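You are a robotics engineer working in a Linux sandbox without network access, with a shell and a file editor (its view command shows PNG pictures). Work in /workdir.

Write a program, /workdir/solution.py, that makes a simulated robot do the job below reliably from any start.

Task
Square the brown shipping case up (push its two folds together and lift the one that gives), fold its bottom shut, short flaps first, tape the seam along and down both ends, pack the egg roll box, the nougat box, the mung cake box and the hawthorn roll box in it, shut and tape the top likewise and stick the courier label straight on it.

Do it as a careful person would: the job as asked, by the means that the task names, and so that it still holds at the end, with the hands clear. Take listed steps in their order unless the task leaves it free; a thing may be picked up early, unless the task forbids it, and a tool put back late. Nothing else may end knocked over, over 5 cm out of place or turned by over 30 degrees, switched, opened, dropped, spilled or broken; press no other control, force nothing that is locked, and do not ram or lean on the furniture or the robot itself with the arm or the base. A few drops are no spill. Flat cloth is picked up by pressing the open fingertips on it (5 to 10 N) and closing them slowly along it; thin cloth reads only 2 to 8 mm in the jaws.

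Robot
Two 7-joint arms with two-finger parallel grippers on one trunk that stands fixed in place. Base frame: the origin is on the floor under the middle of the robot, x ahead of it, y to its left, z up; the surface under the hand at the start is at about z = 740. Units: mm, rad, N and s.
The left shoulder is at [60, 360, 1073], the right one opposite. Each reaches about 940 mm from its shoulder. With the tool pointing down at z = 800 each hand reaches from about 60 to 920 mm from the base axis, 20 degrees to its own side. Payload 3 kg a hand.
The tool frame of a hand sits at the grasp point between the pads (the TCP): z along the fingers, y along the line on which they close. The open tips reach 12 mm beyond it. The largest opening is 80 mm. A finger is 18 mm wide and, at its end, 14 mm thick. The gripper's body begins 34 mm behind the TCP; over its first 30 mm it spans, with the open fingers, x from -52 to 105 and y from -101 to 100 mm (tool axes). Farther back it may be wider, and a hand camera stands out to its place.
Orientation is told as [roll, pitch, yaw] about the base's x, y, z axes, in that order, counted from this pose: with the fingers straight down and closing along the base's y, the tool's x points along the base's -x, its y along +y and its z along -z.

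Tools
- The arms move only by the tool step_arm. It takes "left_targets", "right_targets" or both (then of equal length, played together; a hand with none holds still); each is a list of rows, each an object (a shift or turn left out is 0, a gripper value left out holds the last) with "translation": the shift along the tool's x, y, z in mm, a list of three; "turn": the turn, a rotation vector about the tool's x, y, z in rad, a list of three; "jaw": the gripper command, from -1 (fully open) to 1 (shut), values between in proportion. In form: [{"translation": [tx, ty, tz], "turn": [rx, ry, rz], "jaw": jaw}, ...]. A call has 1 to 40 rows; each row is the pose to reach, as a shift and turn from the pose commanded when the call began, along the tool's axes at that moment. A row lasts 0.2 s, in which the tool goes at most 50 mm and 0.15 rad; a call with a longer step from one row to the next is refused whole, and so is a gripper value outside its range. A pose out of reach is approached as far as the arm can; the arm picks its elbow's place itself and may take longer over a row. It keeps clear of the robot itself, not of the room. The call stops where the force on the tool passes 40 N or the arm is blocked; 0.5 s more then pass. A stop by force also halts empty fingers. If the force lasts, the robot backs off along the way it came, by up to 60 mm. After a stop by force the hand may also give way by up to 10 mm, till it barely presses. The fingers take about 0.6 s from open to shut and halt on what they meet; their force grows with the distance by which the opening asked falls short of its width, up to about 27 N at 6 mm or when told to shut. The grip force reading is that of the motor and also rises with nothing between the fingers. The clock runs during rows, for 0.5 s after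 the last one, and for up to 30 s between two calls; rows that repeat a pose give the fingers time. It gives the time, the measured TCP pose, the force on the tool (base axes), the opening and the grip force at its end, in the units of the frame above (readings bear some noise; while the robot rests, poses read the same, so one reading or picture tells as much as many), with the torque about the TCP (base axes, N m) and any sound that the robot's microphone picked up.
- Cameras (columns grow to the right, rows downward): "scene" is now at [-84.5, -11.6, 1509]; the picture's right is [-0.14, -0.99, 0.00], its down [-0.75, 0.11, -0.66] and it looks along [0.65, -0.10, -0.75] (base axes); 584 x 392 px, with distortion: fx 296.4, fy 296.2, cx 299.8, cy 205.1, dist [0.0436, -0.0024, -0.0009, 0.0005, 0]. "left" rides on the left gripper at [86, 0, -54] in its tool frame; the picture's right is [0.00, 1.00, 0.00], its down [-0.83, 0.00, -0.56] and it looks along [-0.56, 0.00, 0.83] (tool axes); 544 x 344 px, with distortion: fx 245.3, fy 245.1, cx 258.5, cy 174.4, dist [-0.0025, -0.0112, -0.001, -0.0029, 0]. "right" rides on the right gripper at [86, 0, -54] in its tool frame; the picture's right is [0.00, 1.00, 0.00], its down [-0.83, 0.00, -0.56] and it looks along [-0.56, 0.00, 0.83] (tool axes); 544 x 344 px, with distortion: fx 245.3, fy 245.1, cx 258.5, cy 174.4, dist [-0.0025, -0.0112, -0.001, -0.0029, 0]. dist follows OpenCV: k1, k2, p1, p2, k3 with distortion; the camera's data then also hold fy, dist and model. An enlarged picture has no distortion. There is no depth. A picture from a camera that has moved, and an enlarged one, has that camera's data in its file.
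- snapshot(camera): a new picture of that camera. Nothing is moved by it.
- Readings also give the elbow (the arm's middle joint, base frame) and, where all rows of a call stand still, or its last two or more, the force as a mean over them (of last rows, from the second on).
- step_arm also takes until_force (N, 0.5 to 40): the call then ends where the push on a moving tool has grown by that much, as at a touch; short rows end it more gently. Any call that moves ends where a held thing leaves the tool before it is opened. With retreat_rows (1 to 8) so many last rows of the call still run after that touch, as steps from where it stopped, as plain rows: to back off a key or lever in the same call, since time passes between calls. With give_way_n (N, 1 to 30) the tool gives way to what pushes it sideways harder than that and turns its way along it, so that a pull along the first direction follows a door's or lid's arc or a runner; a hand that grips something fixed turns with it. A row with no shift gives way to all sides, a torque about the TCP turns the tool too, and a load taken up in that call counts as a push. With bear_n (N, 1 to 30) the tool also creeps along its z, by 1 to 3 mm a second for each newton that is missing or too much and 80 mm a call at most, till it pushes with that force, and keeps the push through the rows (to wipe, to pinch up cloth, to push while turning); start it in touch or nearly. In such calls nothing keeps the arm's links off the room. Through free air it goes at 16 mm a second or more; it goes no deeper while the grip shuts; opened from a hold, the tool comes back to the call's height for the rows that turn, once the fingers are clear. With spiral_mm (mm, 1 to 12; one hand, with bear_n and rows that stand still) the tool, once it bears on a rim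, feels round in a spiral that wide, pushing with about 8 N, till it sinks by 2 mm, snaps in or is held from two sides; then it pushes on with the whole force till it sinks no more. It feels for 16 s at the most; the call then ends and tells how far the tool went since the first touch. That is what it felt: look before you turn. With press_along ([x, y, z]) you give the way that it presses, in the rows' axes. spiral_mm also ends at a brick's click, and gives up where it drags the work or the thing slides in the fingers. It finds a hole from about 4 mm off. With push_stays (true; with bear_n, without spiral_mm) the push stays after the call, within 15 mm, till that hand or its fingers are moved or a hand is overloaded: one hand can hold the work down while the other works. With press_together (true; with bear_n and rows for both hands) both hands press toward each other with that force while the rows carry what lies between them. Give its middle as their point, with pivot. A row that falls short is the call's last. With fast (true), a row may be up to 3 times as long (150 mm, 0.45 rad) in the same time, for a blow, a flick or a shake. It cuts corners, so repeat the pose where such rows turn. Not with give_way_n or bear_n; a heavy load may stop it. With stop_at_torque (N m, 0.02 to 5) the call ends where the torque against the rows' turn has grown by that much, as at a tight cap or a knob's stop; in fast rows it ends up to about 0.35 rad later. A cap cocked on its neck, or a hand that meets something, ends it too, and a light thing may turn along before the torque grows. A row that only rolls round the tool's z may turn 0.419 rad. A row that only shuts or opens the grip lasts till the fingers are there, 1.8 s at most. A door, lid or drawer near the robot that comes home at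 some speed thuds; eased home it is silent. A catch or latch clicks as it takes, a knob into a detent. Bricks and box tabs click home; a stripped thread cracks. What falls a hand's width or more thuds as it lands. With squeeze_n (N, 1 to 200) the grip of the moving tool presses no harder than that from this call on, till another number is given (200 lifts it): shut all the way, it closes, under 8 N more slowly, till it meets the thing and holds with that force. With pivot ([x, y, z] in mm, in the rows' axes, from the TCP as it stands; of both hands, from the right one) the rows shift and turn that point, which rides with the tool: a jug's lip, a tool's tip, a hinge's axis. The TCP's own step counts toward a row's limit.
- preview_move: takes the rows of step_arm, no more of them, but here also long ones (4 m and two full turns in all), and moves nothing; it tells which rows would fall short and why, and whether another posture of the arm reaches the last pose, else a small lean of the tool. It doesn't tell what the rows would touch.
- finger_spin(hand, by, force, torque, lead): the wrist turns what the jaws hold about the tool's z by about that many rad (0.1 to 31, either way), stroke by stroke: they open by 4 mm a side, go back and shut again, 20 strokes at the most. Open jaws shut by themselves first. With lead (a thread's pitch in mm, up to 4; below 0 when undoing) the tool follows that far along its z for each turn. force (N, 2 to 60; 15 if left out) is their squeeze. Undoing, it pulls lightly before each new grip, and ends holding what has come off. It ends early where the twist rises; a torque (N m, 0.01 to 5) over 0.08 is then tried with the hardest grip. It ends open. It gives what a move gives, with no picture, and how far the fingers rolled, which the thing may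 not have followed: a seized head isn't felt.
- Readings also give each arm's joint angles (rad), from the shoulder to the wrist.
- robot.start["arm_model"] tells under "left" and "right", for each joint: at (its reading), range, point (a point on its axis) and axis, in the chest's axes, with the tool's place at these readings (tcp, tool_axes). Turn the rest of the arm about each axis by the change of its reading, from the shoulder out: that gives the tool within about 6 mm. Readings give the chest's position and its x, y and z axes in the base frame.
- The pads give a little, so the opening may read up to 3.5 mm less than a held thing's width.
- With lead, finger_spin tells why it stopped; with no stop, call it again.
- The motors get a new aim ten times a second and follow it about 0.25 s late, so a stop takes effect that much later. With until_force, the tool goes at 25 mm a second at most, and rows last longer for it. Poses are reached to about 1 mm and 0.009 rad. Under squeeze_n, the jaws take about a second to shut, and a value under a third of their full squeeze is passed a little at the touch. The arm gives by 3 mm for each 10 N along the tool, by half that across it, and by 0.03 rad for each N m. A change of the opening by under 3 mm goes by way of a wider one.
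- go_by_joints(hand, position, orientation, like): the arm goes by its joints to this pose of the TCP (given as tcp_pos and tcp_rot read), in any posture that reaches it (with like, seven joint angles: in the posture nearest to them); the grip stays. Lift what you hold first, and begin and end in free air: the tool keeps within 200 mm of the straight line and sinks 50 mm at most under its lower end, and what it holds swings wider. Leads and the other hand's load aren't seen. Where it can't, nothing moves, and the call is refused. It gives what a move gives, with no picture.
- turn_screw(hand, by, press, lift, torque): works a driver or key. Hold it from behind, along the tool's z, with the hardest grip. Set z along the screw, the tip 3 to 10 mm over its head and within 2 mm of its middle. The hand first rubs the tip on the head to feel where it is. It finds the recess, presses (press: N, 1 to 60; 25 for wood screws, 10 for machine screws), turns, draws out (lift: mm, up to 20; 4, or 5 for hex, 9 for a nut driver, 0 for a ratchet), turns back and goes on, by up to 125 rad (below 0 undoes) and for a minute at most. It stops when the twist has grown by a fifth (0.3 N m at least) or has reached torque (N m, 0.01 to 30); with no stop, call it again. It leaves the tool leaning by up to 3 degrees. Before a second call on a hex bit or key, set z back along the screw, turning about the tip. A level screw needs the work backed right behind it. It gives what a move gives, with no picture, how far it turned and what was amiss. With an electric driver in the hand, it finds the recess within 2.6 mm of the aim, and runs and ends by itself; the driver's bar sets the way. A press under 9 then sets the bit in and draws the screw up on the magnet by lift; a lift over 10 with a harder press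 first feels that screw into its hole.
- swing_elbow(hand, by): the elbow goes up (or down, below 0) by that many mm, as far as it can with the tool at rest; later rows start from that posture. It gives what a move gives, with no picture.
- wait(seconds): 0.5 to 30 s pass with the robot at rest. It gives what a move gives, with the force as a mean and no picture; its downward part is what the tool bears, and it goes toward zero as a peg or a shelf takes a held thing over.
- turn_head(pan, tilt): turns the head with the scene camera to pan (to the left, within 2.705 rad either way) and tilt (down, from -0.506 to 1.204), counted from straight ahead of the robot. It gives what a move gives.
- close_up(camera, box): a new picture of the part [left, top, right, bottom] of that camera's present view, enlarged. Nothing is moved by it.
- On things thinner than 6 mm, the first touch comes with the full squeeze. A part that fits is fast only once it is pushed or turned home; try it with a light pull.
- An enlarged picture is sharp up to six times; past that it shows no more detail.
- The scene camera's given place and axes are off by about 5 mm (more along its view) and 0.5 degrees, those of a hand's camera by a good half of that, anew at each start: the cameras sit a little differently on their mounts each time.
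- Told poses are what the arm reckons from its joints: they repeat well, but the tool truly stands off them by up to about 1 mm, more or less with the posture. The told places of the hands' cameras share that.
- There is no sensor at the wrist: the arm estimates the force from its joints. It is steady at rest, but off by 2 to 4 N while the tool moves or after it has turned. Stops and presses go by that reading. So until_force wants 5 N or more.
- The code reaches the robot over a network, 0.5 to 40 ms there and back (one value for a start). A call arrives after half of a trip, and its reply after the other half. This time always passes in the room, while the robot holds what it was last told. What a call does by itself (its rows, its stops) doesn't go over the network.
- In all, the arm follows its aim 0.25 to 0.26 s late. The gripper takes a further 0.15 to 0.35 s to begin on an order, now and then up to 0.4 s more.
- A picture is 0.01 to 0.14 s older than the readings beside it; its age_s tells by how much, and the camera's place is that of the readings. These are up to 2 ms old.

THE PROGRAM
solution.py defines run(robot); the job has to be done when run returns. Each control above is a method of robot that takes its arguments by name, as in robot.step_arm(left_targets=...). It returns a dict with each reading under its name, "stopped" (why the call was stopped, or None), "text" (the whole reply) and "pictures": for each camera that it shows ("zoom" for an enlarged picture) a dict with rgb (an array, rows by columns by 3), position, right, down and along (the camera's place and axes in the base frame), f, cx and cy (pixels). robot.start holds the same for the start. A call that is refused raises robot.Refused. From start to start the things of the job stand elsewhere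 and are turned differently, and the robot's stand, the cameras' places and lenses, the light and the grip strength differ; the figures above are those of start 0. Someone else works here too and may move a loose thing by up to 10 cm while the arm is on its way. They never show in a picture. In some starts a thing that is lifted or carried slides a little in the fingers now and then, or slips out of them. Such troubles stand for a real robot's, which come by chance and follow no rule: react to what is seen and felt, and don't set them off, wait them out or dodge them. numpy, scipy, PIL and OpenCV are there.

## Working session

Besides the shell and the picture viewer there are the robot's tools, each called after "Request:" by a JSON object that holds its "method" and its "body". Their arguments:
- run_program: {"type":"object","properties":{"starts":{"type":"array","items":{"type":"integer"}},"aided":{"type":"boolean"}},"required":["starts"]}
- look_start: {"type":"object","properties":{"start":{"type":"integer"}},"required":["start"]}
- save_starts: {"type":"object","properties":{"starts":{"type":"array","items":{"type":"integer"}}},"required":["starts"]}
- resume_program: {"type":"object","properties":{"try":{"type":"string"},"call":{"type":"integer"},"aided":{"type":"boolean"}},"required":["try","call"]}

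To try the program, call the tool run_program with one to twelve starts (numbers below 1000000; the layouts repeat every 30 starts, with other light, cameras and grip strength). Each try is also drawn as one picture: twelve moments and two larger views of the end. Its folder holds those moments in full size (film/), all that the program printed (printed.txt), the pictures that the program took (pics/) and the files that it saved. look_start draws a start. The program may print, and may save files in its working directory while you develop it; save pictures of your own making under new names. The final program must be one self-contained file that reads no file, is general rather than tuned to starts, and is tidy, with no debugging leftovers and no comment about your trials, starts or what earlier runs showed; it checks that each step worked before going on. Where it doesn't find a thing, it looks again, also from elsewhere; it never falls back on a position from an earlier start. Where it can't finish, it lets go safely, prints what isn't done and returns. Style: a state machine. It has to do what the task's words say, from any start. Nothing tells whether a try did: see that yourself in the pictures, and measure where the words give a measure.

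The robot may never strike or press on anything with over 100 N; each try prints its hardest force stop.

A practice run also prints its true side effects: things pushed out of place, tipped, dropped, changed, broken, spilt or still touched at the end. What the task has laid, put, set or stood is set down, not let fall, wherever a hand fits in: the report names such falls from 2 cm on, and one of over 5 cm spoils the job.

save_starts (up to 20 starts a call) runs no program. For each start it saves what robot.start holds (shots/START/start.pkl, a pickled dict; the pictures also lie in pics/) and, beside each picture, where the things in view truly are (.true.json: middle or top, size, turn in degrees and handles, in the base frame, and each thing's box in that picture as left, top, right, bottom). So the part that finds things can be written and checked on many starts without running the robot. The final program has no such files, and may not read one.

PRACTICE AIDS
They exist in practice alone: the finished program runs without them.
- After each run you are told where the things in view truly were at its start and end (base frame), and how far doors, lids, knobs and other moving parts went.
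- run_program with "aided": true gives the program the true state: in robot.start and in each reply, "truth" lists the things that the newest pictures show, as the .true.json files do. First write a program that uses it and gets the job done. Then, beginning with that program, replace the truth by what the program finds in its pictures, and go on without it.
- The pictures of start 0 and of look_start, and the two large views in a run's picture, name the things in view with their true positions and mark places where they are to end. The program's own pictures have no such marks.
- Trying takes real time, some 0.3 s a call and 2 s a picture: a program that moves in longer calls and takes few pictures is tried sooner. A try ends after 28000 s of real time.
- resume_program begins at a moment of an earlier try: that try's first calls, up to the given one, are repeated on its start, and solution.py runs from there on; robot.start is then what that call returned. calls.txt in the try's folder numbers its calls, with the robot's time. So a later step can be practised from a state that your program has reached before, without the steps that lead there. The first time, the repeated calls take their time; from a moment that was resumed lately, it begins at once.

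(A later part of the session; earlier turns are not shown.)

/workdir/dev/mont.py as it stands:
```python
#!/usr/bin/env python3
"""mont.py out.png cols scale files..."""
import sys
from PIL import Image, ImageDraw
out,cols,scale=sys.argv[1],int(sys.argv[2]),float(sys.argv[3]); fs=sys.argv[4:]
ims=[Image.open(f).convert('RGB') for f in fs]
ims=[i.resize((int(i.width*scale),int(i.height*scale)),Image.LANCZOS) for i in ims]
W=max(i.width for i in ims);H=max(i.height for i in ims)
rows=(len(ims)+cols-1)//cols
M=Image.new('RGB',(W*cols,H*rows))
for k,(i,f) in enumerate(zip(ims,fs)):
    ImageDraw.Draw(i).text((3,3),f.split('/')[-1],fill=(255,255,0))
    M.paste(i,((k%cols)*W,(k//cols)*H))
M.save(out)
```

Request:
{"method": "run_program", "body": {"starts": [4,19,14,8,9,7], "aided": true}}

```text
start 4: the program ran to its end; ended at 187 s after 85 calls; force stops 0; side effects: none; picture: runs/069_start4/film.png
truly, at the start (base frame, mm): brown shipping case middle [447.0, -212.0, 742.0], turned -90.0 degrees; egg roll box middle [327.0, 180.0, 767.0], turned 8.0 degrees; brown shipping case inside top [402.0, -212.0, 818.0], turned -90.0 degrees; nougat box middle [335.0, 97.0, 763.0], turned 3.0 degrees; mung cake box middle [445.0, 191.0, 765.0], turned 2.0 degrees; hawthorn roll box middle [452.0, 107.0, 766.0], turned 7.0 degrees; courier label middle [635.0, -163.0, 815.0], turned -96.0 degrees; brown shipping case back wall middle [446.0, -362.0, 751.0], turned to 178.0 degrees (shut 90.0, open 0.0); brown shipping case back bottom flap middle [357.0, -362.0, 751.0], turned to 0.0 degrees (shut 90.0, open 0.0); brown shipping case back top flap middle [535.0, -362.0, 751.0], turned to 0.0 degrees (shut 90.0, open 0.0); brown shipping case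 left wall middle [447.0, -177.0, 748.0], turned to 2.0 degrees (shut 90.0, open 0.0); brown shipping case front bottom flap middle [358.0, -212.0, 742.0], turned to 0.0 degrees (shut 90.0, open 0.0); brown shipping case front top flap middle [535.0, -213.0, 742.0], turned to 0.0 degrees (shut 90.0, open 0.0); brown shipping case left bottom flap middle [362.0, -177.0, 748.0], turned to 0.0 degrees (shut 90.0, open 0.0); brown shipping case left top flap middle [532.0, -177.0, 748.0], turned to 0.0 degrees (shut 90.0, open 0.0); red tape gun middle [429.0, -558.0, 769.0], turned 3.0 degrees
truly, at the end (base frame, mm): brown shipping case middle [441.0, -124.0, 742.0], turned -94.0 degrees; egg roll box middle [327.0, 180.0, 767.0], turned 8.0 degrees; nougat box middle [335.0, 97.0, 763.0], turned 3.0 degrees; mung cake box middle [445.0, 191.0, 765.0], turned 2.0 degrees; hawthorn roll box middle [452.0, 107.0, 766.0], turned 7.0 degrees; courier label middle [635.0, -163.0, 815.0], turned -96.0 degrees; brown shipping case back wall middle [436.0, -195.0, 877.0], turned to 118.5 degrees (shut 90.0, open 0.0); brown shipping case back top flap middle [525.0, -202.0, 878.0], turned to -1.0 degrees (shut 90.0, open 0.0); brown shipping case back bottom flap middle [347.0, -189.0, 877.0], turned to 0.1 degrees (shut 90.0, open 0.0); brown shipping case left top flap middle [532.0, -54.0, 811.0], turned to -0.3 degrees (shut 90.0, open 0.0); brown shipping case right wall middle [431.0, -271.0, 809.0], turned to 61.5 degrees (shut 90.0, open 0.0); brown shipping case left wall middle [447.0, -48.0, 811.0], turned to 61.5 degrees (shut 90.0, open 0.0); brown shipping case right top flap middle [515.0, -277.0, 809.0], turned to -0.0 degrees (shut 90.0, open 0.0); brown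 shipping case front top flap middle [530.0, -130.0, 742.0], turned to 1.0 degrees (shut 90.0, open 0.0); brown shipping case right bottom flap middle [346.0, -264.0, 809.0], turned to 0.7 degrees (shut 90.0, open 0.0); brown shipping case left bottom flap middle [362.0, -43.0, 810.0], turned to 1.4 degrees (shut 90.0, open 0.0)
truly, parts that move: brown shipping case back wall turns from 90 (shut) to 0 (open) degrees: 178 at the start, 45.4 to 178 on the way, 118.5 at the end; brown shipping case back bottom flap turns from 90 (shut) to 0 (open) degrees: 0 at the start, 0 to 0.1 on the way, 0.1 at the end; brown shipping case back top flap turns from 90 (shut) to 0 (open) degrees: 0 at the start, -1 to 0 on the way, -1 at the end; brown shipping case left wall turns from 90 (shut) to 0 (open) degrees: 2 at the start, 2 to 134.7 on the way, 61.5 at the end; brown shipping case front bottom flap turns from 90 (shut) to 0 (open) degrees: 0 at the start, 0 to 0.8 on the way, 0.8 at the end; brown shipping case front top flap turns from 90 (shut) to 0 (open) degrees: 0 at the start, 0 to 3.2 on the way, 1 at the end; brown shipping case left bottom flap turns from 90 (shut) to 0 (open) degrees: 0 at the start, 0 to 1.4 on the way, 1.4 at the end; brown shipping case left top flap turns from 90 (shut) to 0 (open) degrees: 0 at the start, -4 to 0 on the way, -0.3 at the end

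start 19: the program ran to its end; ended at 404 s after 179 calls; force stops 0; side effects: none; picture: runs/069_start19/film.png
truly, at the start (base frame, mm): brown shipping case middle [437.0, -72.0, 742.0], turned -100.0 degrees; egg roll box middle [535.0, 216.0, 767.0], turned 5.0 degrees; brown shipping case inside top [393.0, -64.0, 818.0], turned -100.0 degrees; nougat box middle [539.0, 132.0, 763.0], turned 0.0 degrees; mung cake box middle [653.0, 220.0, 765.0], turned -1.0 degrees; hawthorn roll box middle [656.0, 136.0, 766.0], turned 4.0 degrees; courier label middle [670.0, 0.0, 815.0], turned -93.0 degrees; brown shipping case back top flap middle [498.0, -235.0, 751.0], turned to 0.0 degrees (shut 90.0, open 0.0); brown shipping case front top flap middle [524.0, -88.0, 742.0], turned to 0.0 degrees (shut 90.0, open 0.0); brown shipping case left top flap middle [526.0, -52.0, 748.0], turned to 0.0 degrees (shut 90.0, open 0.0); brown shipping case back wall middle [411.0, -220.0, 751.0], turned to 178.0 degrees (shut 90.0, open 0.0); brown shipping case left wall middle [443.0, -38.0, 748.0], turned to 2.0 degrees (shut 90.0, open 0.0); green order tray middle [596.0, 176.0, 746.0], turned -88.0 degrees; label feeder middle [708.0, -2.0, 777.0], turned -93.0 degrees; shipping case leaflet middle [808.0, -313.0, 873.0], turned -86.0 degrees; red tape gun middle [513.0, -404.0, 769.0], turned -22.0 degrees
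truly, at the end (base frame, mm): brown shipping case middle [537.0, -197.0, 792.0], turned -122.0 degrees; egg roll box middle [535.0, 216.0, 767.0], turned 5.0 degrees; nougat box middle [539.0, 132.0, 763.0], turned 0.0 degrees; mung cake box middle [653.0, 220.0, 765.0], turned -1.0 degrees; hawthorn roll box middle [656.0, 136.0, 766.0], turned 4.0 degrees; courier label middle [670.0, 0.0, 815.0], turned -93.0 degrees; brown shipping case front top flap middle [537.0, -197.0, 881.0], turned to 0.4 degrees (shut 90.0, open 0.0); brown shipping case back top flap middle [403.0, -122.0, 881.0], turned to 1.3 degrees (shut 90.0, open 0.0); brown shipping case left top flap middle [528.0, -64.0, 877.0], turned to 0.0 degrees (shut 90.0, open 0.0); brown shipping case right top flap middle [411.0, -255.0, 877.0], turned to -0.0 degrees (shut 90.0, open 0.0); brown shipping case back wall middle [403.0, -122.0, 792.0], turned to 92.5 degrees (shut 90.0, open 0.0); brown shipping case left wall middle [528.0, -64.0, 792.0], turned to 87.5 degrees (shut 90.0, open 0.0); brown shipping case right wall middle [411.0, -255.0, 792.0], turned to 87.5 degrees (shut 90.0, open 0.0); brown shipping case front bottom flap middle [504.0, -177.0, 742.0], turned to 90.1 degrees (shut 90.0, open 0.0); brown shipping case left bottom flap middle [510.0, -97.0, 745.0], turned to 89.8 degrees (shut 90.0, open 0.0); brown shipping case right bottom flap middle [430.0, -221.0, 745.0], turned to 89.8 degrees (shut 90.0, open 0.0)
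truly, parts that move: brown shipping case back top flap turns from 90 (shut) to 0 (open) degrees: 0 at the start, 0 to 2.8 on the way, 1.3 at the end; brown shipping case front top flap turns from 90 (shut) to 0 (open) degrees: 0 at the start, 0 to 1.2 on the way, 0.4 at the end; brown shipping case left top flap turns from 90 (shut) to 0 (open) degrees: 0 at the start, 0 to 0 on the way, 0 at the end; brown shipping case back wall turns from 90 (shut) to 0 (open) degrees: 178 at the start, 45.7 to 178 on the way, 92.5 at the end; brown shipping case left wall turns from 90 (shut) to 0 (open) degrees: 2 at the start, 2 to 134.3 on the way, 87.5 at the end; brown shipping case back bottom flap turns from 90 (shut) to 0 (open) degrees: 0 at the start, -64.3 to 90.4 on the way, 90 at the end; brown shipping case right top flap turns from 90 (shut) to 0 (open) degrees: -0 at the start, -0 to -0 on the way, -0 at the end; brown shipping case right wall turns from 90 (shut) to 0 (open) degrees: 2 at the start, 2 to 91 on the way, 87.5 at the end

start 14: the program ran to its end; ended at 27 s after 23 calls; force stops 0; side effects: none; picture: runs/069_start14/film.png
truly, at the start (base frame, mm): egg roll box middle [503.0, 123.0, 767.0], turned 48.0 degrees; brown shipping case inside top [390.0, -191.0, 818.0], turned -67.0 degrees; nougat box middle [563.0, 63.0, 763.0], turned 43.0 degrees; mung cake box middle [587.0, 206.0, 765.0], turned 42.0 degrees; hawthorn roll box middle [646.0, 146.0, 766.0], turned 47.0 degrees; courier label middle [673.0, -94.0, 815.0], turned -91.0 degrees; brown shipping case back top flap middle [570.0, -278.0, 751.0], turned to 0.0 degrees (shut 90.0, open 0.0); green order tray middle [575.0, 134.0, 746.0], turned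 -45.0 degrees; brown shipping case back wall middle [488.0, -312.0, 751.0], turned to 178.0 degrees (shut 90.0, open 0.0); shipping case leaflet middle [791.0, -431.0, 873.0], turned -86.0 degrees; label feeder middle [711.0, -94.0, 777.0], turned -91.0 degrees; brown shipping case front top flap middle [513.0, -140.0, 742.0], turned to 0.0 degrees (shut 90.0, open 0.0); brown shipping case left top flap middle [496.0, -109.0, 748.0], turned to 0.0 degrees (shut 90.0, open 0.0); brown shipping case back bottom flap middle [406.0, -346.0, 751.0], turned to 0.0 degrees (shut 90.0, open 0.0); brown shipping case left wall middle [417.0, -141.0, 748.0], turned to 2.0 degrees (shut 90.0, open 0.0); brown shipping case front bottom flap middle [349.0, -208.0, 742.0], turned to 0.0 degrees (shut 90.0, open 0.0)
truly, at the end (base frame, mm): brown shipping case middle [431.0, -174.0, 742.0], turned -67.0 degrees; egg roll box middle [503.0, 123.0, 767.0], turned 48.0 degrees; brown shipping case inside top [390.0, -191.0, 818.0], turned -67.0 degrees; nougat box middle [563.0, 63.0, 763.0], turned 43.0 degrees; mung cake box middle [587.0, 206.0, 765.0], turned 42.0 degrees; hawthorn roll box middle [646.0, 146.0, 766.0], turned 47.0 degrees; courier label middle [673.0, -94.0, 815.0], turned -91.0 degrees; brown shipping case left wall middle [417.0, -141.0, 748.0], turned to 2.0 degrees (shut 90.0, open 0.0); brown shipping case left bottom flap middle [339.0, -174.0, 748.0], turned to 0.0 degrees (shut 90.0, open 0.0); brown shipping case front bottom flap middle [349.0, -208.0, 742.0], turned to 0.0 degrees (shut 90.0, open 0.0); brown shipping case back wall middle [488.0, -312.0, 751.0], turned to 178.0 degrees (shut 90.0, open 0.0); brown shipping case back bottom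 flap middle [406.0, -346.0, 751.0], turned to 0.0 degrees (shut 90.0, open 0.0); brown shipping case left top flap middle [496.0, -109.0, 748.0], turned to 0.0 degrees (shut 90.0, open 0.0); brown shipping case front top flap middle [513.0, -140.0, 742.0], turned to 0.0 degrees (shut 90.0, open 0.0); brown shipping case back top flap middle [570.0, -278.0, 751.0], turned to 0.0 degrees (shut 90.0, open 0.0); green order tray middle [575.0, 134.0, 746.0], turned -45.0 degrees
truly, parts that move: brown shipping case back top flap turns from 90 (shut) to 0 (open) degrees: 0 at the start, 0 to 0 on the way, 0 at the end; brown shipping case back wall turns from 90 (shut) to 0 (open) degrees: 178 at the start, 178 to 178 on the way, 178 at the end; brown shipping case front top flap turns from 90 (shut) to 0 (open) degrees: 0 at the start, 0 to 0 on the way, 0 at the end; brown shipping case left top flap turns from 90 (shut) to 0 (open) degrees: 0 at the start, 0 to 0 on the way, 0 at the end; brown shipping case back bottom flap turns from 90 (shut) to 0 (open) degrees: 0 at the start, 0 to 0 on the way, 0 at the end; brown shipping case left wall turns from 90 (shut) to 0 (open) degrees: 2 at the start, 2 to 2 on the way, 2 at the end; brown shipping case front bottom flap turns from 90 (shut) to 0 (open) degrees: 0 at the start, 0 to 0 on the way, 0 at the end; brown shipping case left bottom flap turns from 90 (shut) to 0 (open) degrees: 0 at the start, 0 to 0 on the way, 0 at the end

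start 8: the program ran to its end; ended at 828 s after 355 calls; force stops 1, the hardest at 40 N; side effects: order label is still touched; picture: runs/069_start8/film.png
truly, at the start (base frame, mm): brown shipping case middle [519.0, -22.0, 742.0], turned -129.0 degrees; egg roll box middle [610.0, 275.0, 767.0], turned 59.0 degrees; brown shipping case inside top [484.0, 6.0, 818.0], turned -129.0 degrees; nougat box middle [679.0, 228.0, 763.0], turned 54.0 degrees; mung cake box middle [676.0, 373.0, 765.0], turned 53.0 degrees; hawthorn roll box middle [746.0, 325.0, 766.0], turned 58.0 degrees; courier label middle [763.0, -17.0, 815.0], turned -62.0 degrees; brown shipping case back top flap middle [495.0, -195.0, 751.0], turned to 0.0 degrees (shut 90.0, open 0.0); brown shipping case back wall middle [425.0, -139.0, 751.0], turned to 178.0 degrees (shut 90.0, open 0.0); brown shipping case front top flap middle [588.0, -78.0, 742.0], turned to 0.0 degrees (shut 90.0, open 0.0); brown shipping case left top flap middle [607.0, -48.0, 748.0], turned to 0.0 degrees (shut 90.0, open 0.0); brown shipping case left wall middle [540.0, 5.0, 748.0], turned to 2.0 degrees (shut 90.0, open 0.0); brown shipping case back bottom flap middle [356.0, -84.0, 751.0], turned to 0.0 degrees (shut 90.0, open 0.0); red tape gun middle [552.0, -407.0, 769.0], turned -26.0 degrees; brown shipping case front bottom flap middle [449.0, 33.0, 742.0], turned to 0.0 degrees (shut 90.0, open 0.0); brown shipping case left bottom flap middle [474.0, 58.0, 748.0], turned to 0.0 degrees (shut 90.0, open 0.0)
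truly, at the end (base frame, mm): brown shipping case middle [455.0, -148.0, 792.0], turned -91.0 degrees; mung cake box middle [378.0, -192.0, 800.0], turned 179.0 degrees; courier label middle [417.0, -148.0, 845.0], turned -1.0 degrees; brown shipping case front top flap middle [417.0, -148.0, 843.0], turned to 90.1 degrees (shut 90.0, open 0.0); brown shipping case right top flap middle [376.0, -224.0, 839.0], turned to 89.8 degrees (shut 90.0, open 0.0); brown shipping case back top flap middle [340.0, -153.0, 843.0], turned to 90.1 degrees (shut 90.0, open 0.0); brown shipping case right wall middle [377.0, -262.0, 792.0], turned to 87.5 degrees (shut 90.0, open 0.0); brown shipping case left top flap middle [381.0, -77.0, 839.0], turned to 89.8 degrees (shut 90.0, open 0.0); brown shipping case back wall middle [302.0, -152.0, 792.0], turned to 92.5 degrees (shut 90.0, open 0.0); brown shipping case left wall middle [380.0, -38.0, 792.0], turned to 87.5 degrees (shut 90.0, open 0.0); green order tray middle [678.0, 300.0, 746.0], turned -34.0 degrees; label feeder middle [796.0, 1.0, 777.0], turned -62.0 degrees
truly, parts that move: brown shipping case back top flap turns from 90 (shut) to 0 (open) degrees: 0 at the start, -87.2 to 90.3 on the way, 90.1 at the end; brown shipping case back wall turns from 90 (shut) to 0 (open) degrees: 178 at the start, 45.5 to 178 on the way, 92.5 at the end; brown shipping case front top flap turns from 90 (shut) to 0 (open) degrees: 0 at the start, -87.7 to 90.4 on the way, 90.1 at the end; brown shipping case left top flap turns from 90 (shut) to 0 (open) degrees: 0 at the start, -64.1 to 105.5 on the way, 89.8 at the end; brown shipping case left wall turns from 90 (shut) to 0 (open) degrees: 2 at the start, 2 to 134.5 on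 the way, 87.5 at the end; brown shipping case back bottom flap turns from 90 (shut) to 0 (open) degrees: 0 at the start, -64 to 90.4 on the way, 90 at the end; brown shipping case front bottom flap turns from 90 (shut) to 0 (open) degrees: 0 at the start, -62.7 to 90.3 on the way, 90 at the end; brown shipping case left bottom flap turns from 90 (shut) to 0 (open) degrees: 0 at the start, 0 to 115.8 on the way, 89.7 at the end

start 9: the program ran to its end; ended at 418 s after 189 calls; force stops 0; side effects: none; picture: runs/069_start9/film.png
truly, at the start (base frame, mm): brown shipping case middle [579.0, -88.0, 742.0], turned -106.0 degrees; egg roll box middle [605.0, 164.0, 767.0], turned 88.0 degrees; brown shipping case inside top [536.0, -76.0, 818.0], turned -106.0 degrees; nougat box middle [688.0, 157.0, 763.0], turned 83.0 degrees; mung cake box middle [615.0, 282.0, 765.0], turned 82.0 degrees; hawthorn roll box middle [698.0, 275.0, 766.0], turned 87.0 degrees; courier label middle [824.0, -34.0, 815.0], turned -109.0 degrees; brown shipping case back top flap middle [623.0, -257.0, 751.0], turned to 0.0 degrees (shut 90.0, open 0.0); brown shipping case back wall middle [537.0, -232.0, 751.0], turned to 178.0 degrees (shut 90.0, open 0.0); brown shipping case back bottom flap middle [452.0, -208.0, 751.0], turned to 0.0 degrees (shut 90.0, open 0.0); brown shipping case front top flap middle [664.0, -113.0, 742.0], turned to 0.0 degrees (shut 90.0, open 0.0); green order tray middle [651.0, 220.0, 746.0], turned -5.0 degrees; red tape gun middle [605.0, -522.0, 769.0], turned -1.0 degrees; brown shipping case left top flap middle [670.0, -78.0, 748.0], turned to 0.0 degrees (shut 90.0, open 0.0); brown shipping case left wall middle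 [589.0, -55.0, 748.0], turned to 2.0 degrees (shut 90.0, open 0.0); brown shipping case front bottom flap middle [494.0, -64.0, 742.0], turned to 0.0 degrees (shut 90.0, open 0.0)
truly, at the end (base frame, mm): brown shipping case middle [537.0, -197.0, 792.0], turned -122.0 degrees; egg roll box middle [605.0, 164.0, 767.0], turned 88.0 degrees; brown shipping case inside top [471.0, -156.0, 748.0], turned -122.0 degrees; nougat box middle [688.0, 157.0, 763.0], turned 83.0 degrees; mung cake box middle [615.0, 282.0, 765.0], turned 82.0 degrees; hawthorn roll box middle [698.0, 275.0, 766.0], turned 87.0 degrees; courier label middle [824.0, -34.0, 815.0], turned -109.0 degrees; brown shipping case front top flap middle [537.0, -196.0, 881.0], turned to 0.5 degrees (shut 90.0, open 0.0); brown shipping case back top flap middle [403.0, -122.0, 881.0], turned to 1.3 degrees (shut 90.0, open 0.0); brown shipping case right top flap middle [411.0, -255.0, 877.0], turned to -0.0 degrees (shut 90.0, open 0.0); brown shipping case left top flap middle [528.0, -64.0, 877.0], turned to 0.0 degrees (shut 90.0, open 0.0); brown shipping case back wall middle [403.0, -122.0, 792.0], turned to 92.5 degrees (shut 90.0, open 0.0); brown shipping case right wall middle [411.0, -254.0, 792.0], turned to 87.5 degrees (shut 90.0, open 0.0); brown shipping case left wall middle [528.0, -64.0, 792.0], turned to 87.5 degrees (shut 90.0, open 0.0); brown shipping case front bottom flap middle [504.0, -177.0, 742.0], turned to 90.0 degrees (shut 90.0, open 0.0); brown shipping case back bottom flap middle [435.0, -142.0, 742.0], turned to 90.0 degrees (shut 90.0, open 0.0)
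truly, parts that move: brown shipping case back top flap turns from 90 (shut) to 0 (open) degrees: 0 at the start, 0 to 3.1 on the way, 1.3 at the end; brown shipping case back wall turns from 90 (shut) to 0 (open) degrees: 178 at the start, 45.7 to 178 on the way, 92.5 at the end; brown shipping case back bottom flap turns from 90 (shut) to 0 (open) degrees: 0 at the start, -64 to 90.4 on the way, 90 at the end; brown shipping case front top flap turns from 90 (shut) to 0 (open) degrees: 0 at the start, 0 to 1 on the way, 0.5 at the end; brown shipping case left top flap turns from 90 (shut) to 0 (open) degrees: 0 at the start, 0 to 0 on the way, 0 at the end; brown shipping case left wall turns from 90 (shut) to 0 (open) degrees: 2 at the start, 2 to 134.3 on the way, 87.5 at the end; brown shipping case front bottom flap turns from 90 (shut) to 0 (open) degrees: 0 at the start, -63.2 to 90.2 on the way, 90 at the end; brown shipping case right wall turns from 90 (shut) to 0 (open) degrees: 2 at the start, 2 to 90.9 on the way, 87.5 at the end

start 7: the program ran to its end; ended at 413 s after 186 calls; force stops 0; side effects: none; picture: runs/069_start7/film.png
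truly, at the start (base frame, mm): brown shipping case middle [496.0, -237.0, 742.0], turned -54.0 degrees; egg roll box middle [513.0, 72.0, 767.0], turned 149.0 degrees; brown shipping case inside top [460.0, -263.0, 818.0], turned -54.0 degrees; nougat box middle [560.0, 141.0, 763.0], turned 144.0 degrees; mung cake box middle [415.0, 138.0, 765.0], turned 143.0 degrees; hawthorn roll box middle [462.0, 207.0, 766.0], turned 148.0 degrees; courier label middle [689.0, -215.0, 815.0], turned -82.0 degrees; green order tray middle [488.0, 140.0, 746.0], turned 56.0 degrees; brown shipping case back bottom flap middle [511.0, -411.0, 751.0], turned to 0.0 degrees (shut 90.0, open 0.0); brown shipping case back wall middle [584.0, -359.0, 751.0], turned to 178.0 degrees (shut 90.0, open 0.0); red tape gun middle [508.0, -590.0, 769.0], turned -1.0 degrees; brown shipping case back top flap middle [656.0, -307.0, 751.0], turned to 0.0 degrees (shut 90.0, open 0.0); brown shipping case front bottom flap middle [424.0, -289.0, 742.0], turned to 0.0 degrees (shut 90.0, open 0.0); brown shipping case left bottom flap middle [407.0, -258.0, 748.0], turned to 0.0 degrees (shut 90.0, open 0.0); brown shipping case left top flap middle [545.0, -159.0, 748.0], turned to 0.0 degrees (shut 90.0, open 0.0); brown shipping case left wall middle [476.0, -209.0, 748.0], turned to 2.0 degrees (shut 90.0, open 0.0)
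truly, at the end (base frame, mm): brown shipping case middle [535.0, -197.0, 792.0], turned -122.0 degrees; egg roll box middle [513.0, 72.0, 767.0], turned 149.0 degrees; brown shipping case inside top [470.0, -156.0, 748.0], turned -122.0 degrees; nougat box middle [560.0, 141.0, 763.0], turned 144.0 degrees; mung cake box middle [415.0, 138.0, 765.0], turned 143.0 degrees; hawthorn roll box middle [462.0, 207.0, 766.0], turned 148.0 degrees; courier label middle [689.0, -215.0, 815.0], turned -82.0 degrees; brown shipping case front top flap middle [535.0, -197.0, 881.0], turned to 0.5 degrees (shut 90.0, open 0.0); brown shipping case back top flap middle [402.0, -122.0, 881.0], turned to 1.3 degrees (shut 90.0, open 0.0); brown shipping case right top flap middle [410.0, -254.0, 877.0], turned to -0.0 degrees (shut 90.0, open 0.0); brown shipping case left top flap middle [527.0, -64.0, 877.0], turned to 0.0 degrees (shut 90.0, open 0.0); brown shipping case back wall middle [402.0, -121.0, 793.0], turned to 92.5 degrees (shut 90.0, open 0.0); brown shipping case right wall middle [410.0, -254.0, 793.0], turned to 87.5 degrees (shut 90.0, open 0.0); brown shipping case left wall middle [527.0, -64.0, 793.0], turned to 87.5 degrees (shut 90.0, open 0.0); brown shipping case front bottom flap middle [503.0, -177.0, 742.0], turned to 90.0 degrees (shut 90.0, open 0.0); brown shipping case back bottom flap middle [434.0, -141.0, 742.0], turned to 89.9 degrees (shut 90.0, open 0.0)
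truly, parts that move: brown shipping case back bottom flap turns from 90 (shut) to 0 (open) degrees: 0 at the start, -64.2 to 90.4 on the way, 89.9 at the end; brown shipping case back wall turns from 90 (shut) to 0 (open) degrees: 178 at the start, 45.7 to 178 on the way, 92.5 at the end; brown shipping case back top flap turns from 90 (shut) to 0 (open) degrees: 0 at the start, 0 to 3.1 on the way, 1.3 at the end; brown shipping case front bottom flap turns from 90 (shut) to 0 (open) degrees: 0 at the start, -62.3 to 90.2 on the way, 90 at the end; brown shipping case left bottom flap turns from 90 (shut) to 0 (open) degrees: 0 at the start, 0 to 114.9 on the way, 89.7 at the end; brown shipping case left top flap turns from 90 (shut) to 0 (open) degrees: 0 at the start, 0 to 0 on the way, 0 at the end; brown shipping case left wall turns from 90 (shut) to 0 (open) degrees: 2 at the start, 2 to 134.3 on the way, 87.5 at the end; brown shipping case front top flap turns from 90 (shut) to 0 (open) degrees: 0 at the start, -0.2 to 0.7 on the way, 0.5 at the end
```

```bash
cd /workdir; for s in 4 14 19 9 7 8; do echo "#### $s"; d=runs/069_start$s; grep -n "Setback\|Error\|STOP\|REACH" $d/log.txt | sed 's/ q\[[^]]*\]//g' | cut -c1-330; done; echo; sed 's/ q\[[^]]*\]//g; s/\.[0-9]\?\([] ,]\)/\1/g; s/\[ /[/g' runs/069_start4/log.txt | grep -v " rest " | sed -n '/== square/,$p' | cut -c1-170 | head -40
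```

```text
#### 4
86:83 fold_flaps L[ 464.8 -163.1 921.5] F[ 0. -1. -1.] g80  REACH left hand out of reach, approached as far as the arm can: row 1 (row 1: the arm would meet the other arm; short by 24.0 mm and 0.0 rad)
103:    raise Setback(f"a move was cut short ({reply['stopped'] or 'out of reach'})")
104:<run_path>.Setback: a move was cut short (out of reach)
#### 14
33:TypeError: 'NoneType' object is not subscriptable
#### 19
25:22 lay_out R[ 424. -144.6 764.5] F[-1. 0. 0.] g80  STOP stopped in row 8 (right hand): the force on the tool changed by as much as was asked; the commanded 
183:177 spread_long_flaps L[ 412. -122.6 983.2] F[ 1. 0. -0.] g40 R[ 521.3 -190.8 980.4] F[-2. 3. 4.] g40  REACH left hand out of reach, approached as far as the arm can: row 24 (row 24: the arm would meet the other arm; short by 10.0 mm and 0.0 rad)
200:    raise Setback(f"a move was cut short ({reply['stopped'] or 'out of reach'})")
201:<run_path>.Setback: a move was cut short (out of reach)
#### 9
25:22 lay_out R[ 558.8 -158.8 764.8] F[ 0. -0. -0.] g80  STOP stopped in row 8 (right hand): the force on the tool changed by as much as was asked; the commanded 
35:32 lay_out R[ 460.5 -280.6 764.7] F[-1. 0. 0.] g80  STOP stopped in row 8 (right hand): the force on the tool changed by as much as was asked; the commanded 
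193:187 spread_long_flaps L[ 412. -122.1 982.7] F[-1. -0. 0.] g40 R[ 520.9 -191. 978.8] F[-1. -2. -1.] g40  REACH left hand out of reach, approached as far as the arm can: row 24 (row 24: the arm would meet the other arm; short by 10.0 mm and 0.0 rad)
210:    raise Setback(f"a move was cut short ({reply['stopped'] or 'out of reach'})")
211:<run_path>.Setback: a move was cut short (out of reach)
#### 7
25:22 lay_out R[ 539. -296.9 764.5] F[-0. -1. 0.] g80  STOP stopped in row 7 (right hand): the force on the tool changed by as much as was asked; the commanded 
35:32 lay_out R[ 462.2 -290.5 765.1] F[ 0. -0. 0.] g80  STOP stopped in row 7 (right hand): the force on the tool changed by as much as was asked; the commanded 
190:184 spread_long_flaps L[ 409.7 -122.7 983.3] F[ 1. -0. -0.] g40 R[ 518.6 -191.1 979.2] F[-2. -1. -2.] g40  REACH left hand out of reach, approached as far as the arm can: row 24 (row 24: the arm would meet the other arm; short by 10.0 mm and 0.0 rad)
207:    raise Setback(f"a move was cut short ({reply['stopped'] or 'out of reach'})")
208:<run_path>.Setback: a move was cut short (out of reach)
#### 8
25:22 lay_out R[473. -79.7 764.8] F[-1. -0. 0.] g80  STOP stopped in row 8 (right hand): the force on the tool changed by as much as was asked; the commanded 
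363:353 label R[ 416. -185. 857.4] F[ 1. -0. 0.] g24  STOP stopped in row 4 (right hand): the force on the tool passed its limit at 40 N (the readings are from
375:    raise Setback(f"a move was cut short ({reply['stopped'] or 'out of reach'})")
376:<run_path>.Setback: a move was cut short (stopped in row 4 (right hand): the force on the tool passed its limit at 40 N (the readings are from after the stop); the commanded pose is now the measured one)

== square from call 29
30 square L[447 -82 814] F[-1 0 -0] g40 R[446 -488 814] F[2 1 -3] g40 
31 square L[447 -81 755 ] F[-1 -0 -1] g40 R[446 -487 754] F[3 1 -3] g40 
32 square L[449 -89 754 ] F[-2 23 4] g40 R[446 -475 777] F[1 -21 0] g40 
33 square L[447 -88 755] F[-1 10 -2] g40 R[447 -461 821 ] F[1 -8 -0] g40 
34 square L[447 -88 757] F[-2 13 -1] g40 R[448 -438 854] F[1 -10 4] g40 
35 square L[447 -92 755] F[-1 1 -0] g40 R[447 -489 786 ] F[2 0 -1] g40 
36 square L[446 -110 771 ] F[-1 2 0] g40 R[447 -442 799 ] F[0 0 -2] g80 
37 square L[447 -113 761] F[-2 2 5] g40 R[447 -442 773] F[0 -0 -1] g80 
38 square L[449 -138 767] F[-2 16 11] g40 R[448 -345 905] F[-0 -4 13] g80 
39 square L[449 -139 767] F[-1 15 11] g40 R[448 -345 905] F[-0 -4 13] g80 
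40 square L[446 -75 915] F[-3 2 1] g40 
41 square R[447 -240 867] F[1 0 1] g80 
42 square R[447 -318 912 ] F[-0 2 12] g80 
43 square R[447 -418 967] F[-0 0 -1] g80 
== stand from call 46
47 SEE tube [447, -272, 742] -90 0 bBf=0 btf=0 bw=102 fBf=0 lw=78 rBf=-0 rw=78
49 view R[386 -280 1085] F[1 0 -1] g80 
50 SEE tube [447, -272, 742] -90 0 bBf=0 btf=0 bw=102 fBf=0 lBf=0 ltf=0 lw=78 rBf=-0 rtf=-0 rw=78
53 stand L[415 -139 857] F[-2 3 3] g30 R[415 -435 856] F[1 2 -4] g30 
54 stand L[416 -158 856] F[-4 19 7] g30 R[415 -415 857] F[2 -12 -2] g31 
55 stand L[566 -67 944] F[-1 16 10] g30 R[438 -289 940] F[-7 -11 -3] g30 
56 stand L[562 -73 898] F[-2 5 6] g30 R[440 -285 896] F[-3 -2 -3] g30 
57 stand L[578 -45 897] F[-4 2 1] g30 R[424 -312 898 ] F[1 1 -3] g30 
58 leave_ends L[593 -19 997] F[-2 2 2] g30 R[526 -395 957] F[-0 1 -3] g30 
== shut_bottom from call 61
62 SEE open [441, -124, 742] -94 0 bBf=0 btf=-1 bw=118 rBf=1 rtf=-0 rw=62
64 view R[440 -260 1143] F[-1 -0 1] g80 
65 SEE open [441, -124, 742] -94 0 bBf=0 btf=-1 bw=118 lBf=1 ltf=-0 lw=62 rBf=1 rtf=-0 rw=62
case [515 -165  740 ] -94.0
68 spread_long_flaps L[354 -94 1099] F[1 -0 -1] g40 R[654 -213 1099] F[-3 0 1] g40 
69 spread_long_flaps L[455 -160 1052] F[0 -0 0] g40 R[574 -168 1052] F[-2 -0 2] g40 
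70 spread_long_flaps L[397 -157 953] F[0 -1 0] g40 R[632 -173 953] F[-1 0 2] g40 
71 spread_long_flaps L[425 -158 1069] F[-0 -1 -1] g40 R[604 -171 1069] F[-2 -1 2] g40 
72 fold_flaps L[526 -10 1034] F[-0 -2 -0] g20 R[503 -320 1035] F[-1 0 3] g20 
73 fold_flaps L[523 -48 894] F[0 -1 0] g80 R[507 -281 894] F[-0 0 1] g80 
74 fold_flaps L[523 -40 1021] F[-0 -0 -1] g65 R[506 -290 1022] F[-1 -1 3] g65 
75 fold_flaps L[387 -135 1066] F[0 -2 -1] g80 R[520 -419 1090] F[-2 -0 2] g65 
76 fold_flaps R[519 -420 1090] F[-2 -0 2] g65 
77 fold_flaps R[558 -227 983] F[-1 0 1] g0 
```

View /workdir/runs/069_start8/film.png

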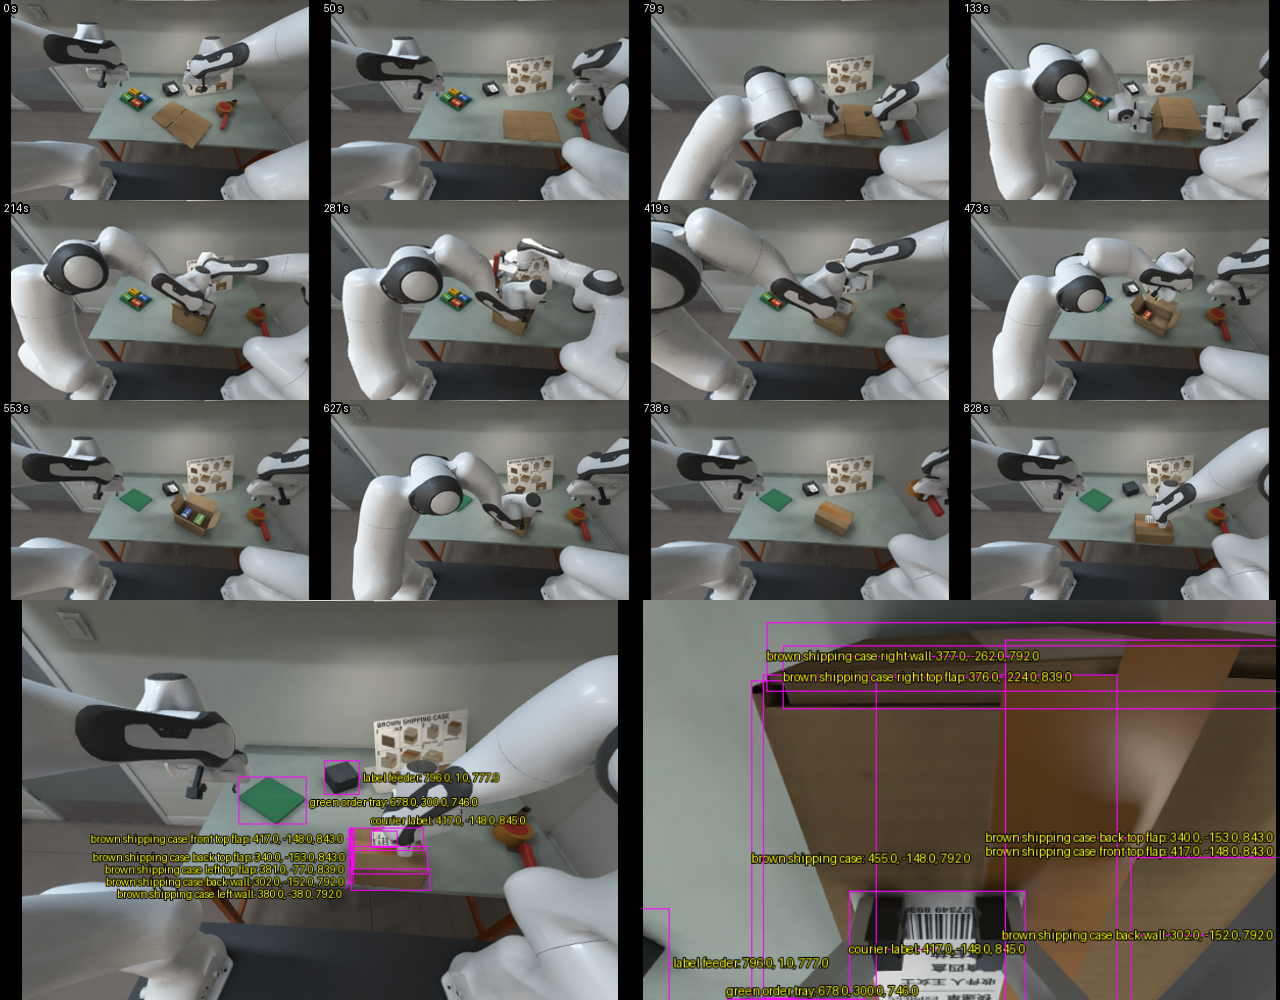

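```bash
cd /workdir && ls runs/069_start4/film; python3 dev/mont.py /tmp/a.png 3 0.9 $(ls runs/069_start4/film/*.png | sed -n '6,11p'); for s in 19 9 7 8; do sed 's/ q\[[^]]*\]//g; s/\.[0-9]\?\([] ,]\)/\1/g; s/\[ /[/g' runs/069_start$s/log.txt | grep " stand \|SEE tube" | cut -c1-150; done; sed 's/ q\[[^]]*\]//g; s/\[ /[/g' runs/069_start8/log.txt | sed -n '/== label/,$p' | grep -v " rest "| cut -c1-150 | head -24
```

```text
00_0s.png
01_12s.png
02_30s.png
03_37s.png
04_48s.png
05_72s.png
06_90s.png
07_107s.png
08_126s.png
09_139s.png
10_167s.png
11_187s.png
== stand from call 56
57 SEE tube [451, -266, 742] -90 0 bBf=0 btf=0 bw=103 fBf=0 lw=77 rBf=-0 rw=77
60 SEE tube [451, -266, 742] -90 0 bBf=0 btf=0 bw=103 fBf=0 lBf=0 ltf=0 lw=77 rBf=-0 rtf=-0 rw=77
63 stand L[419 -133 856] F[2 -2 -2] g30 R[419 -431 856] F[-1 3 3] g30 
64 stand L[420 -152 856] F[1 15 4] g30 R[420 -411 858 ] F[2 -13 3] g30 
65 stand L[567 -67 941] F[6 8 -3] g30 R[438 -288 940] F[-8 -10 1] g30 
66 stand L[567 -67 897] F[6 7 -3] g30 R[438 -289 897] F[-10 -10 3] g30 
67 stand L[578 -46 897] F[-2 -4 -3] g30 R[423 -312 898] F[-2 2 2] g30 
== stand from call 66
67 SEE tube [455, -275, 742] -91 0 bBf=0 btf=0 bw=103 fBf=0 ftf=0 lBf=0 lw=77 rBf=-0
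70 SEE tube [455, -275, 742] -91 0 bBf=0 btf=0 bw=103 fBf=0 lBf=0 ltf=0 lw=77 rBf=-0 rtf=-0 rw=77
73 stand L[425 -141 857] F[0 -1 2] g30 R[420 -439 856] F[1 0 2] g30 
74 stand L[426 -162 857] F[-2 15 7] g29 R[421 -418 858] F[2 -14 3] g31 
75 stand L[566 -68 941] F[7 11 4] g30 R[438 -289 940] F[-6 -10 0] g31 
76 stand L[567 -68 898] F[8 11 7] g30 R[438 -289 898] F[-5 -11 4] g31 
77 stand L[578 -46 897] F[2 1 5] g30 R[424 -313 897] F[1 -0 -0] g30 
== stand from call 66
67 SEE tube [454, -276, 742] -91 0 bBf=0 btf=0 bw=103 fBf=0 ftf=0 lw=77 rBf=-0
70 SEE tube [454, -276, 742] -91 0 bBf=0 btf=0 bw=103 fBf=0 lBf=0 ltf=0 lw=77 rBf=-0 rtf=-0 rw=77
73 stand L[424 -142 856] F[-3 -1 -1] g30 R[419 -440 856 ] F[0 1 -0] g30 
74 stand L[425 -162 857 ] F[-4 16 4] g29 R[420 -419 858] F[1 -13 3] g31 
75 stand L[567 -67 941] F[2 12 0] g30 R[439 -289 941] F[-7 -10 3] g30 
76 stand L[567 -67 898] F[2 12 1] g30 R[438 -289 897] F[-7 -10 3] g30 
77 stand L[578 -46 897] F[-5 1 0] g30 R[424 -313 897] F[2 1 3] g30 
== stand from call 57
58 SEE tube [453, -272, 742] -92 0 bBf=0 btf=0 bw=103 fBf=0 ftf=0 lBf=0 lw=77 rBf=-0
61 SEE tube [453, -272, 742] -92 0 bBf=0 btf=0 bw=103 fBf=0 lBf=0 ltf=0 lw=77 rBf=-0 rtf=-0 rw=77
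64 stand L[425 -138 857] F[1 4 1] g30 R[415 -436 856] F[-0 -0 -2] g30 
65 stand L[426 -157 856] F[-1 23 6] g30 R[417 -415 857] F[1 -16 1] g30 
66 stand L[566 -67 941] F[10 17 0] g30 R[438 -288 941] F[-8 -12 -2] g30 
67 stand L[567 -68 898] F[10 17 2] g30 R[438 -289 897] F[-8 -12 -0] g30 
68 stand L[578 -46 897] F[4 6 0] g30 R[424 -312 898 ] F[-2 0 -2] g30 
== label from call 334
336 view R[724.3 -38.4 975.7] F[-1. -1. -0.] g80 
label {'name': 'courier label', 'centre': [763.0, -17.0, 815.0], 'size': [60.0, 90.0, 0.0], 'yaw': -62.0, 'tilt': 0, 'foot_top_z': [814.0, 816.0]}
338 label R[722.5 -38.8 846.5] F[2. -2. 1.] g46 
339 label R[737.6 -30.5 822.6] F[2. -1. -0.] g46 
340 label R[737.8 -30.3 841.8] F[2. 2. -1.] g0 
341 label R[737.3 -31.1 981.2] F[0. -1. -2.] g0 
342 SEE far [455.0, -147.0, 792.0] -91.0 90 btf=90 ftf=90 ltf=90 lw=88 rtf=90
case [378.2 -148.9  740. ] -91.0
344 label R[416.5 -145.3 934.1] F[3. -0. 0.] g0 
345 label R[416. -176.5 872.2] F[1. -1. 1.] g0 
346 label R[416. -176.6 872.3] F[1. -1. 1.] g10 
347 label R[415. -214.4 874.2] F[2. -1. 0.] g10 
348 label R[415.1 -237.2 931.8] F[1. -0. -1.] g10 
349 label R[416.4 -119.8 897.4] F[0. -2. 0.] g0 
350 label R[416.3 -119.8 867.1] F[-0. -0. -0.] g0 
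351 label R[415.5 -179.7 867.5] F[1. 0. -2.] g0 
352 label R[415.5 -184.5 867.4] F[1. 0. -3.] g24 
353 label R[416. -185. 857.4] F[1. -0. 0.] g24  STOP stopped in row 4 (right hand): the force on the tool passed its limit at 40 N (the readings are f
Traceback (most recent call last):
  File "solution.py", line 901, in run
    log('==',state,'from call',tap.n); state=getattr(job,state)()
                                             ~~~~~~~~~~~~~~~~~~^^
  File "solution.py", line 801, in label
```

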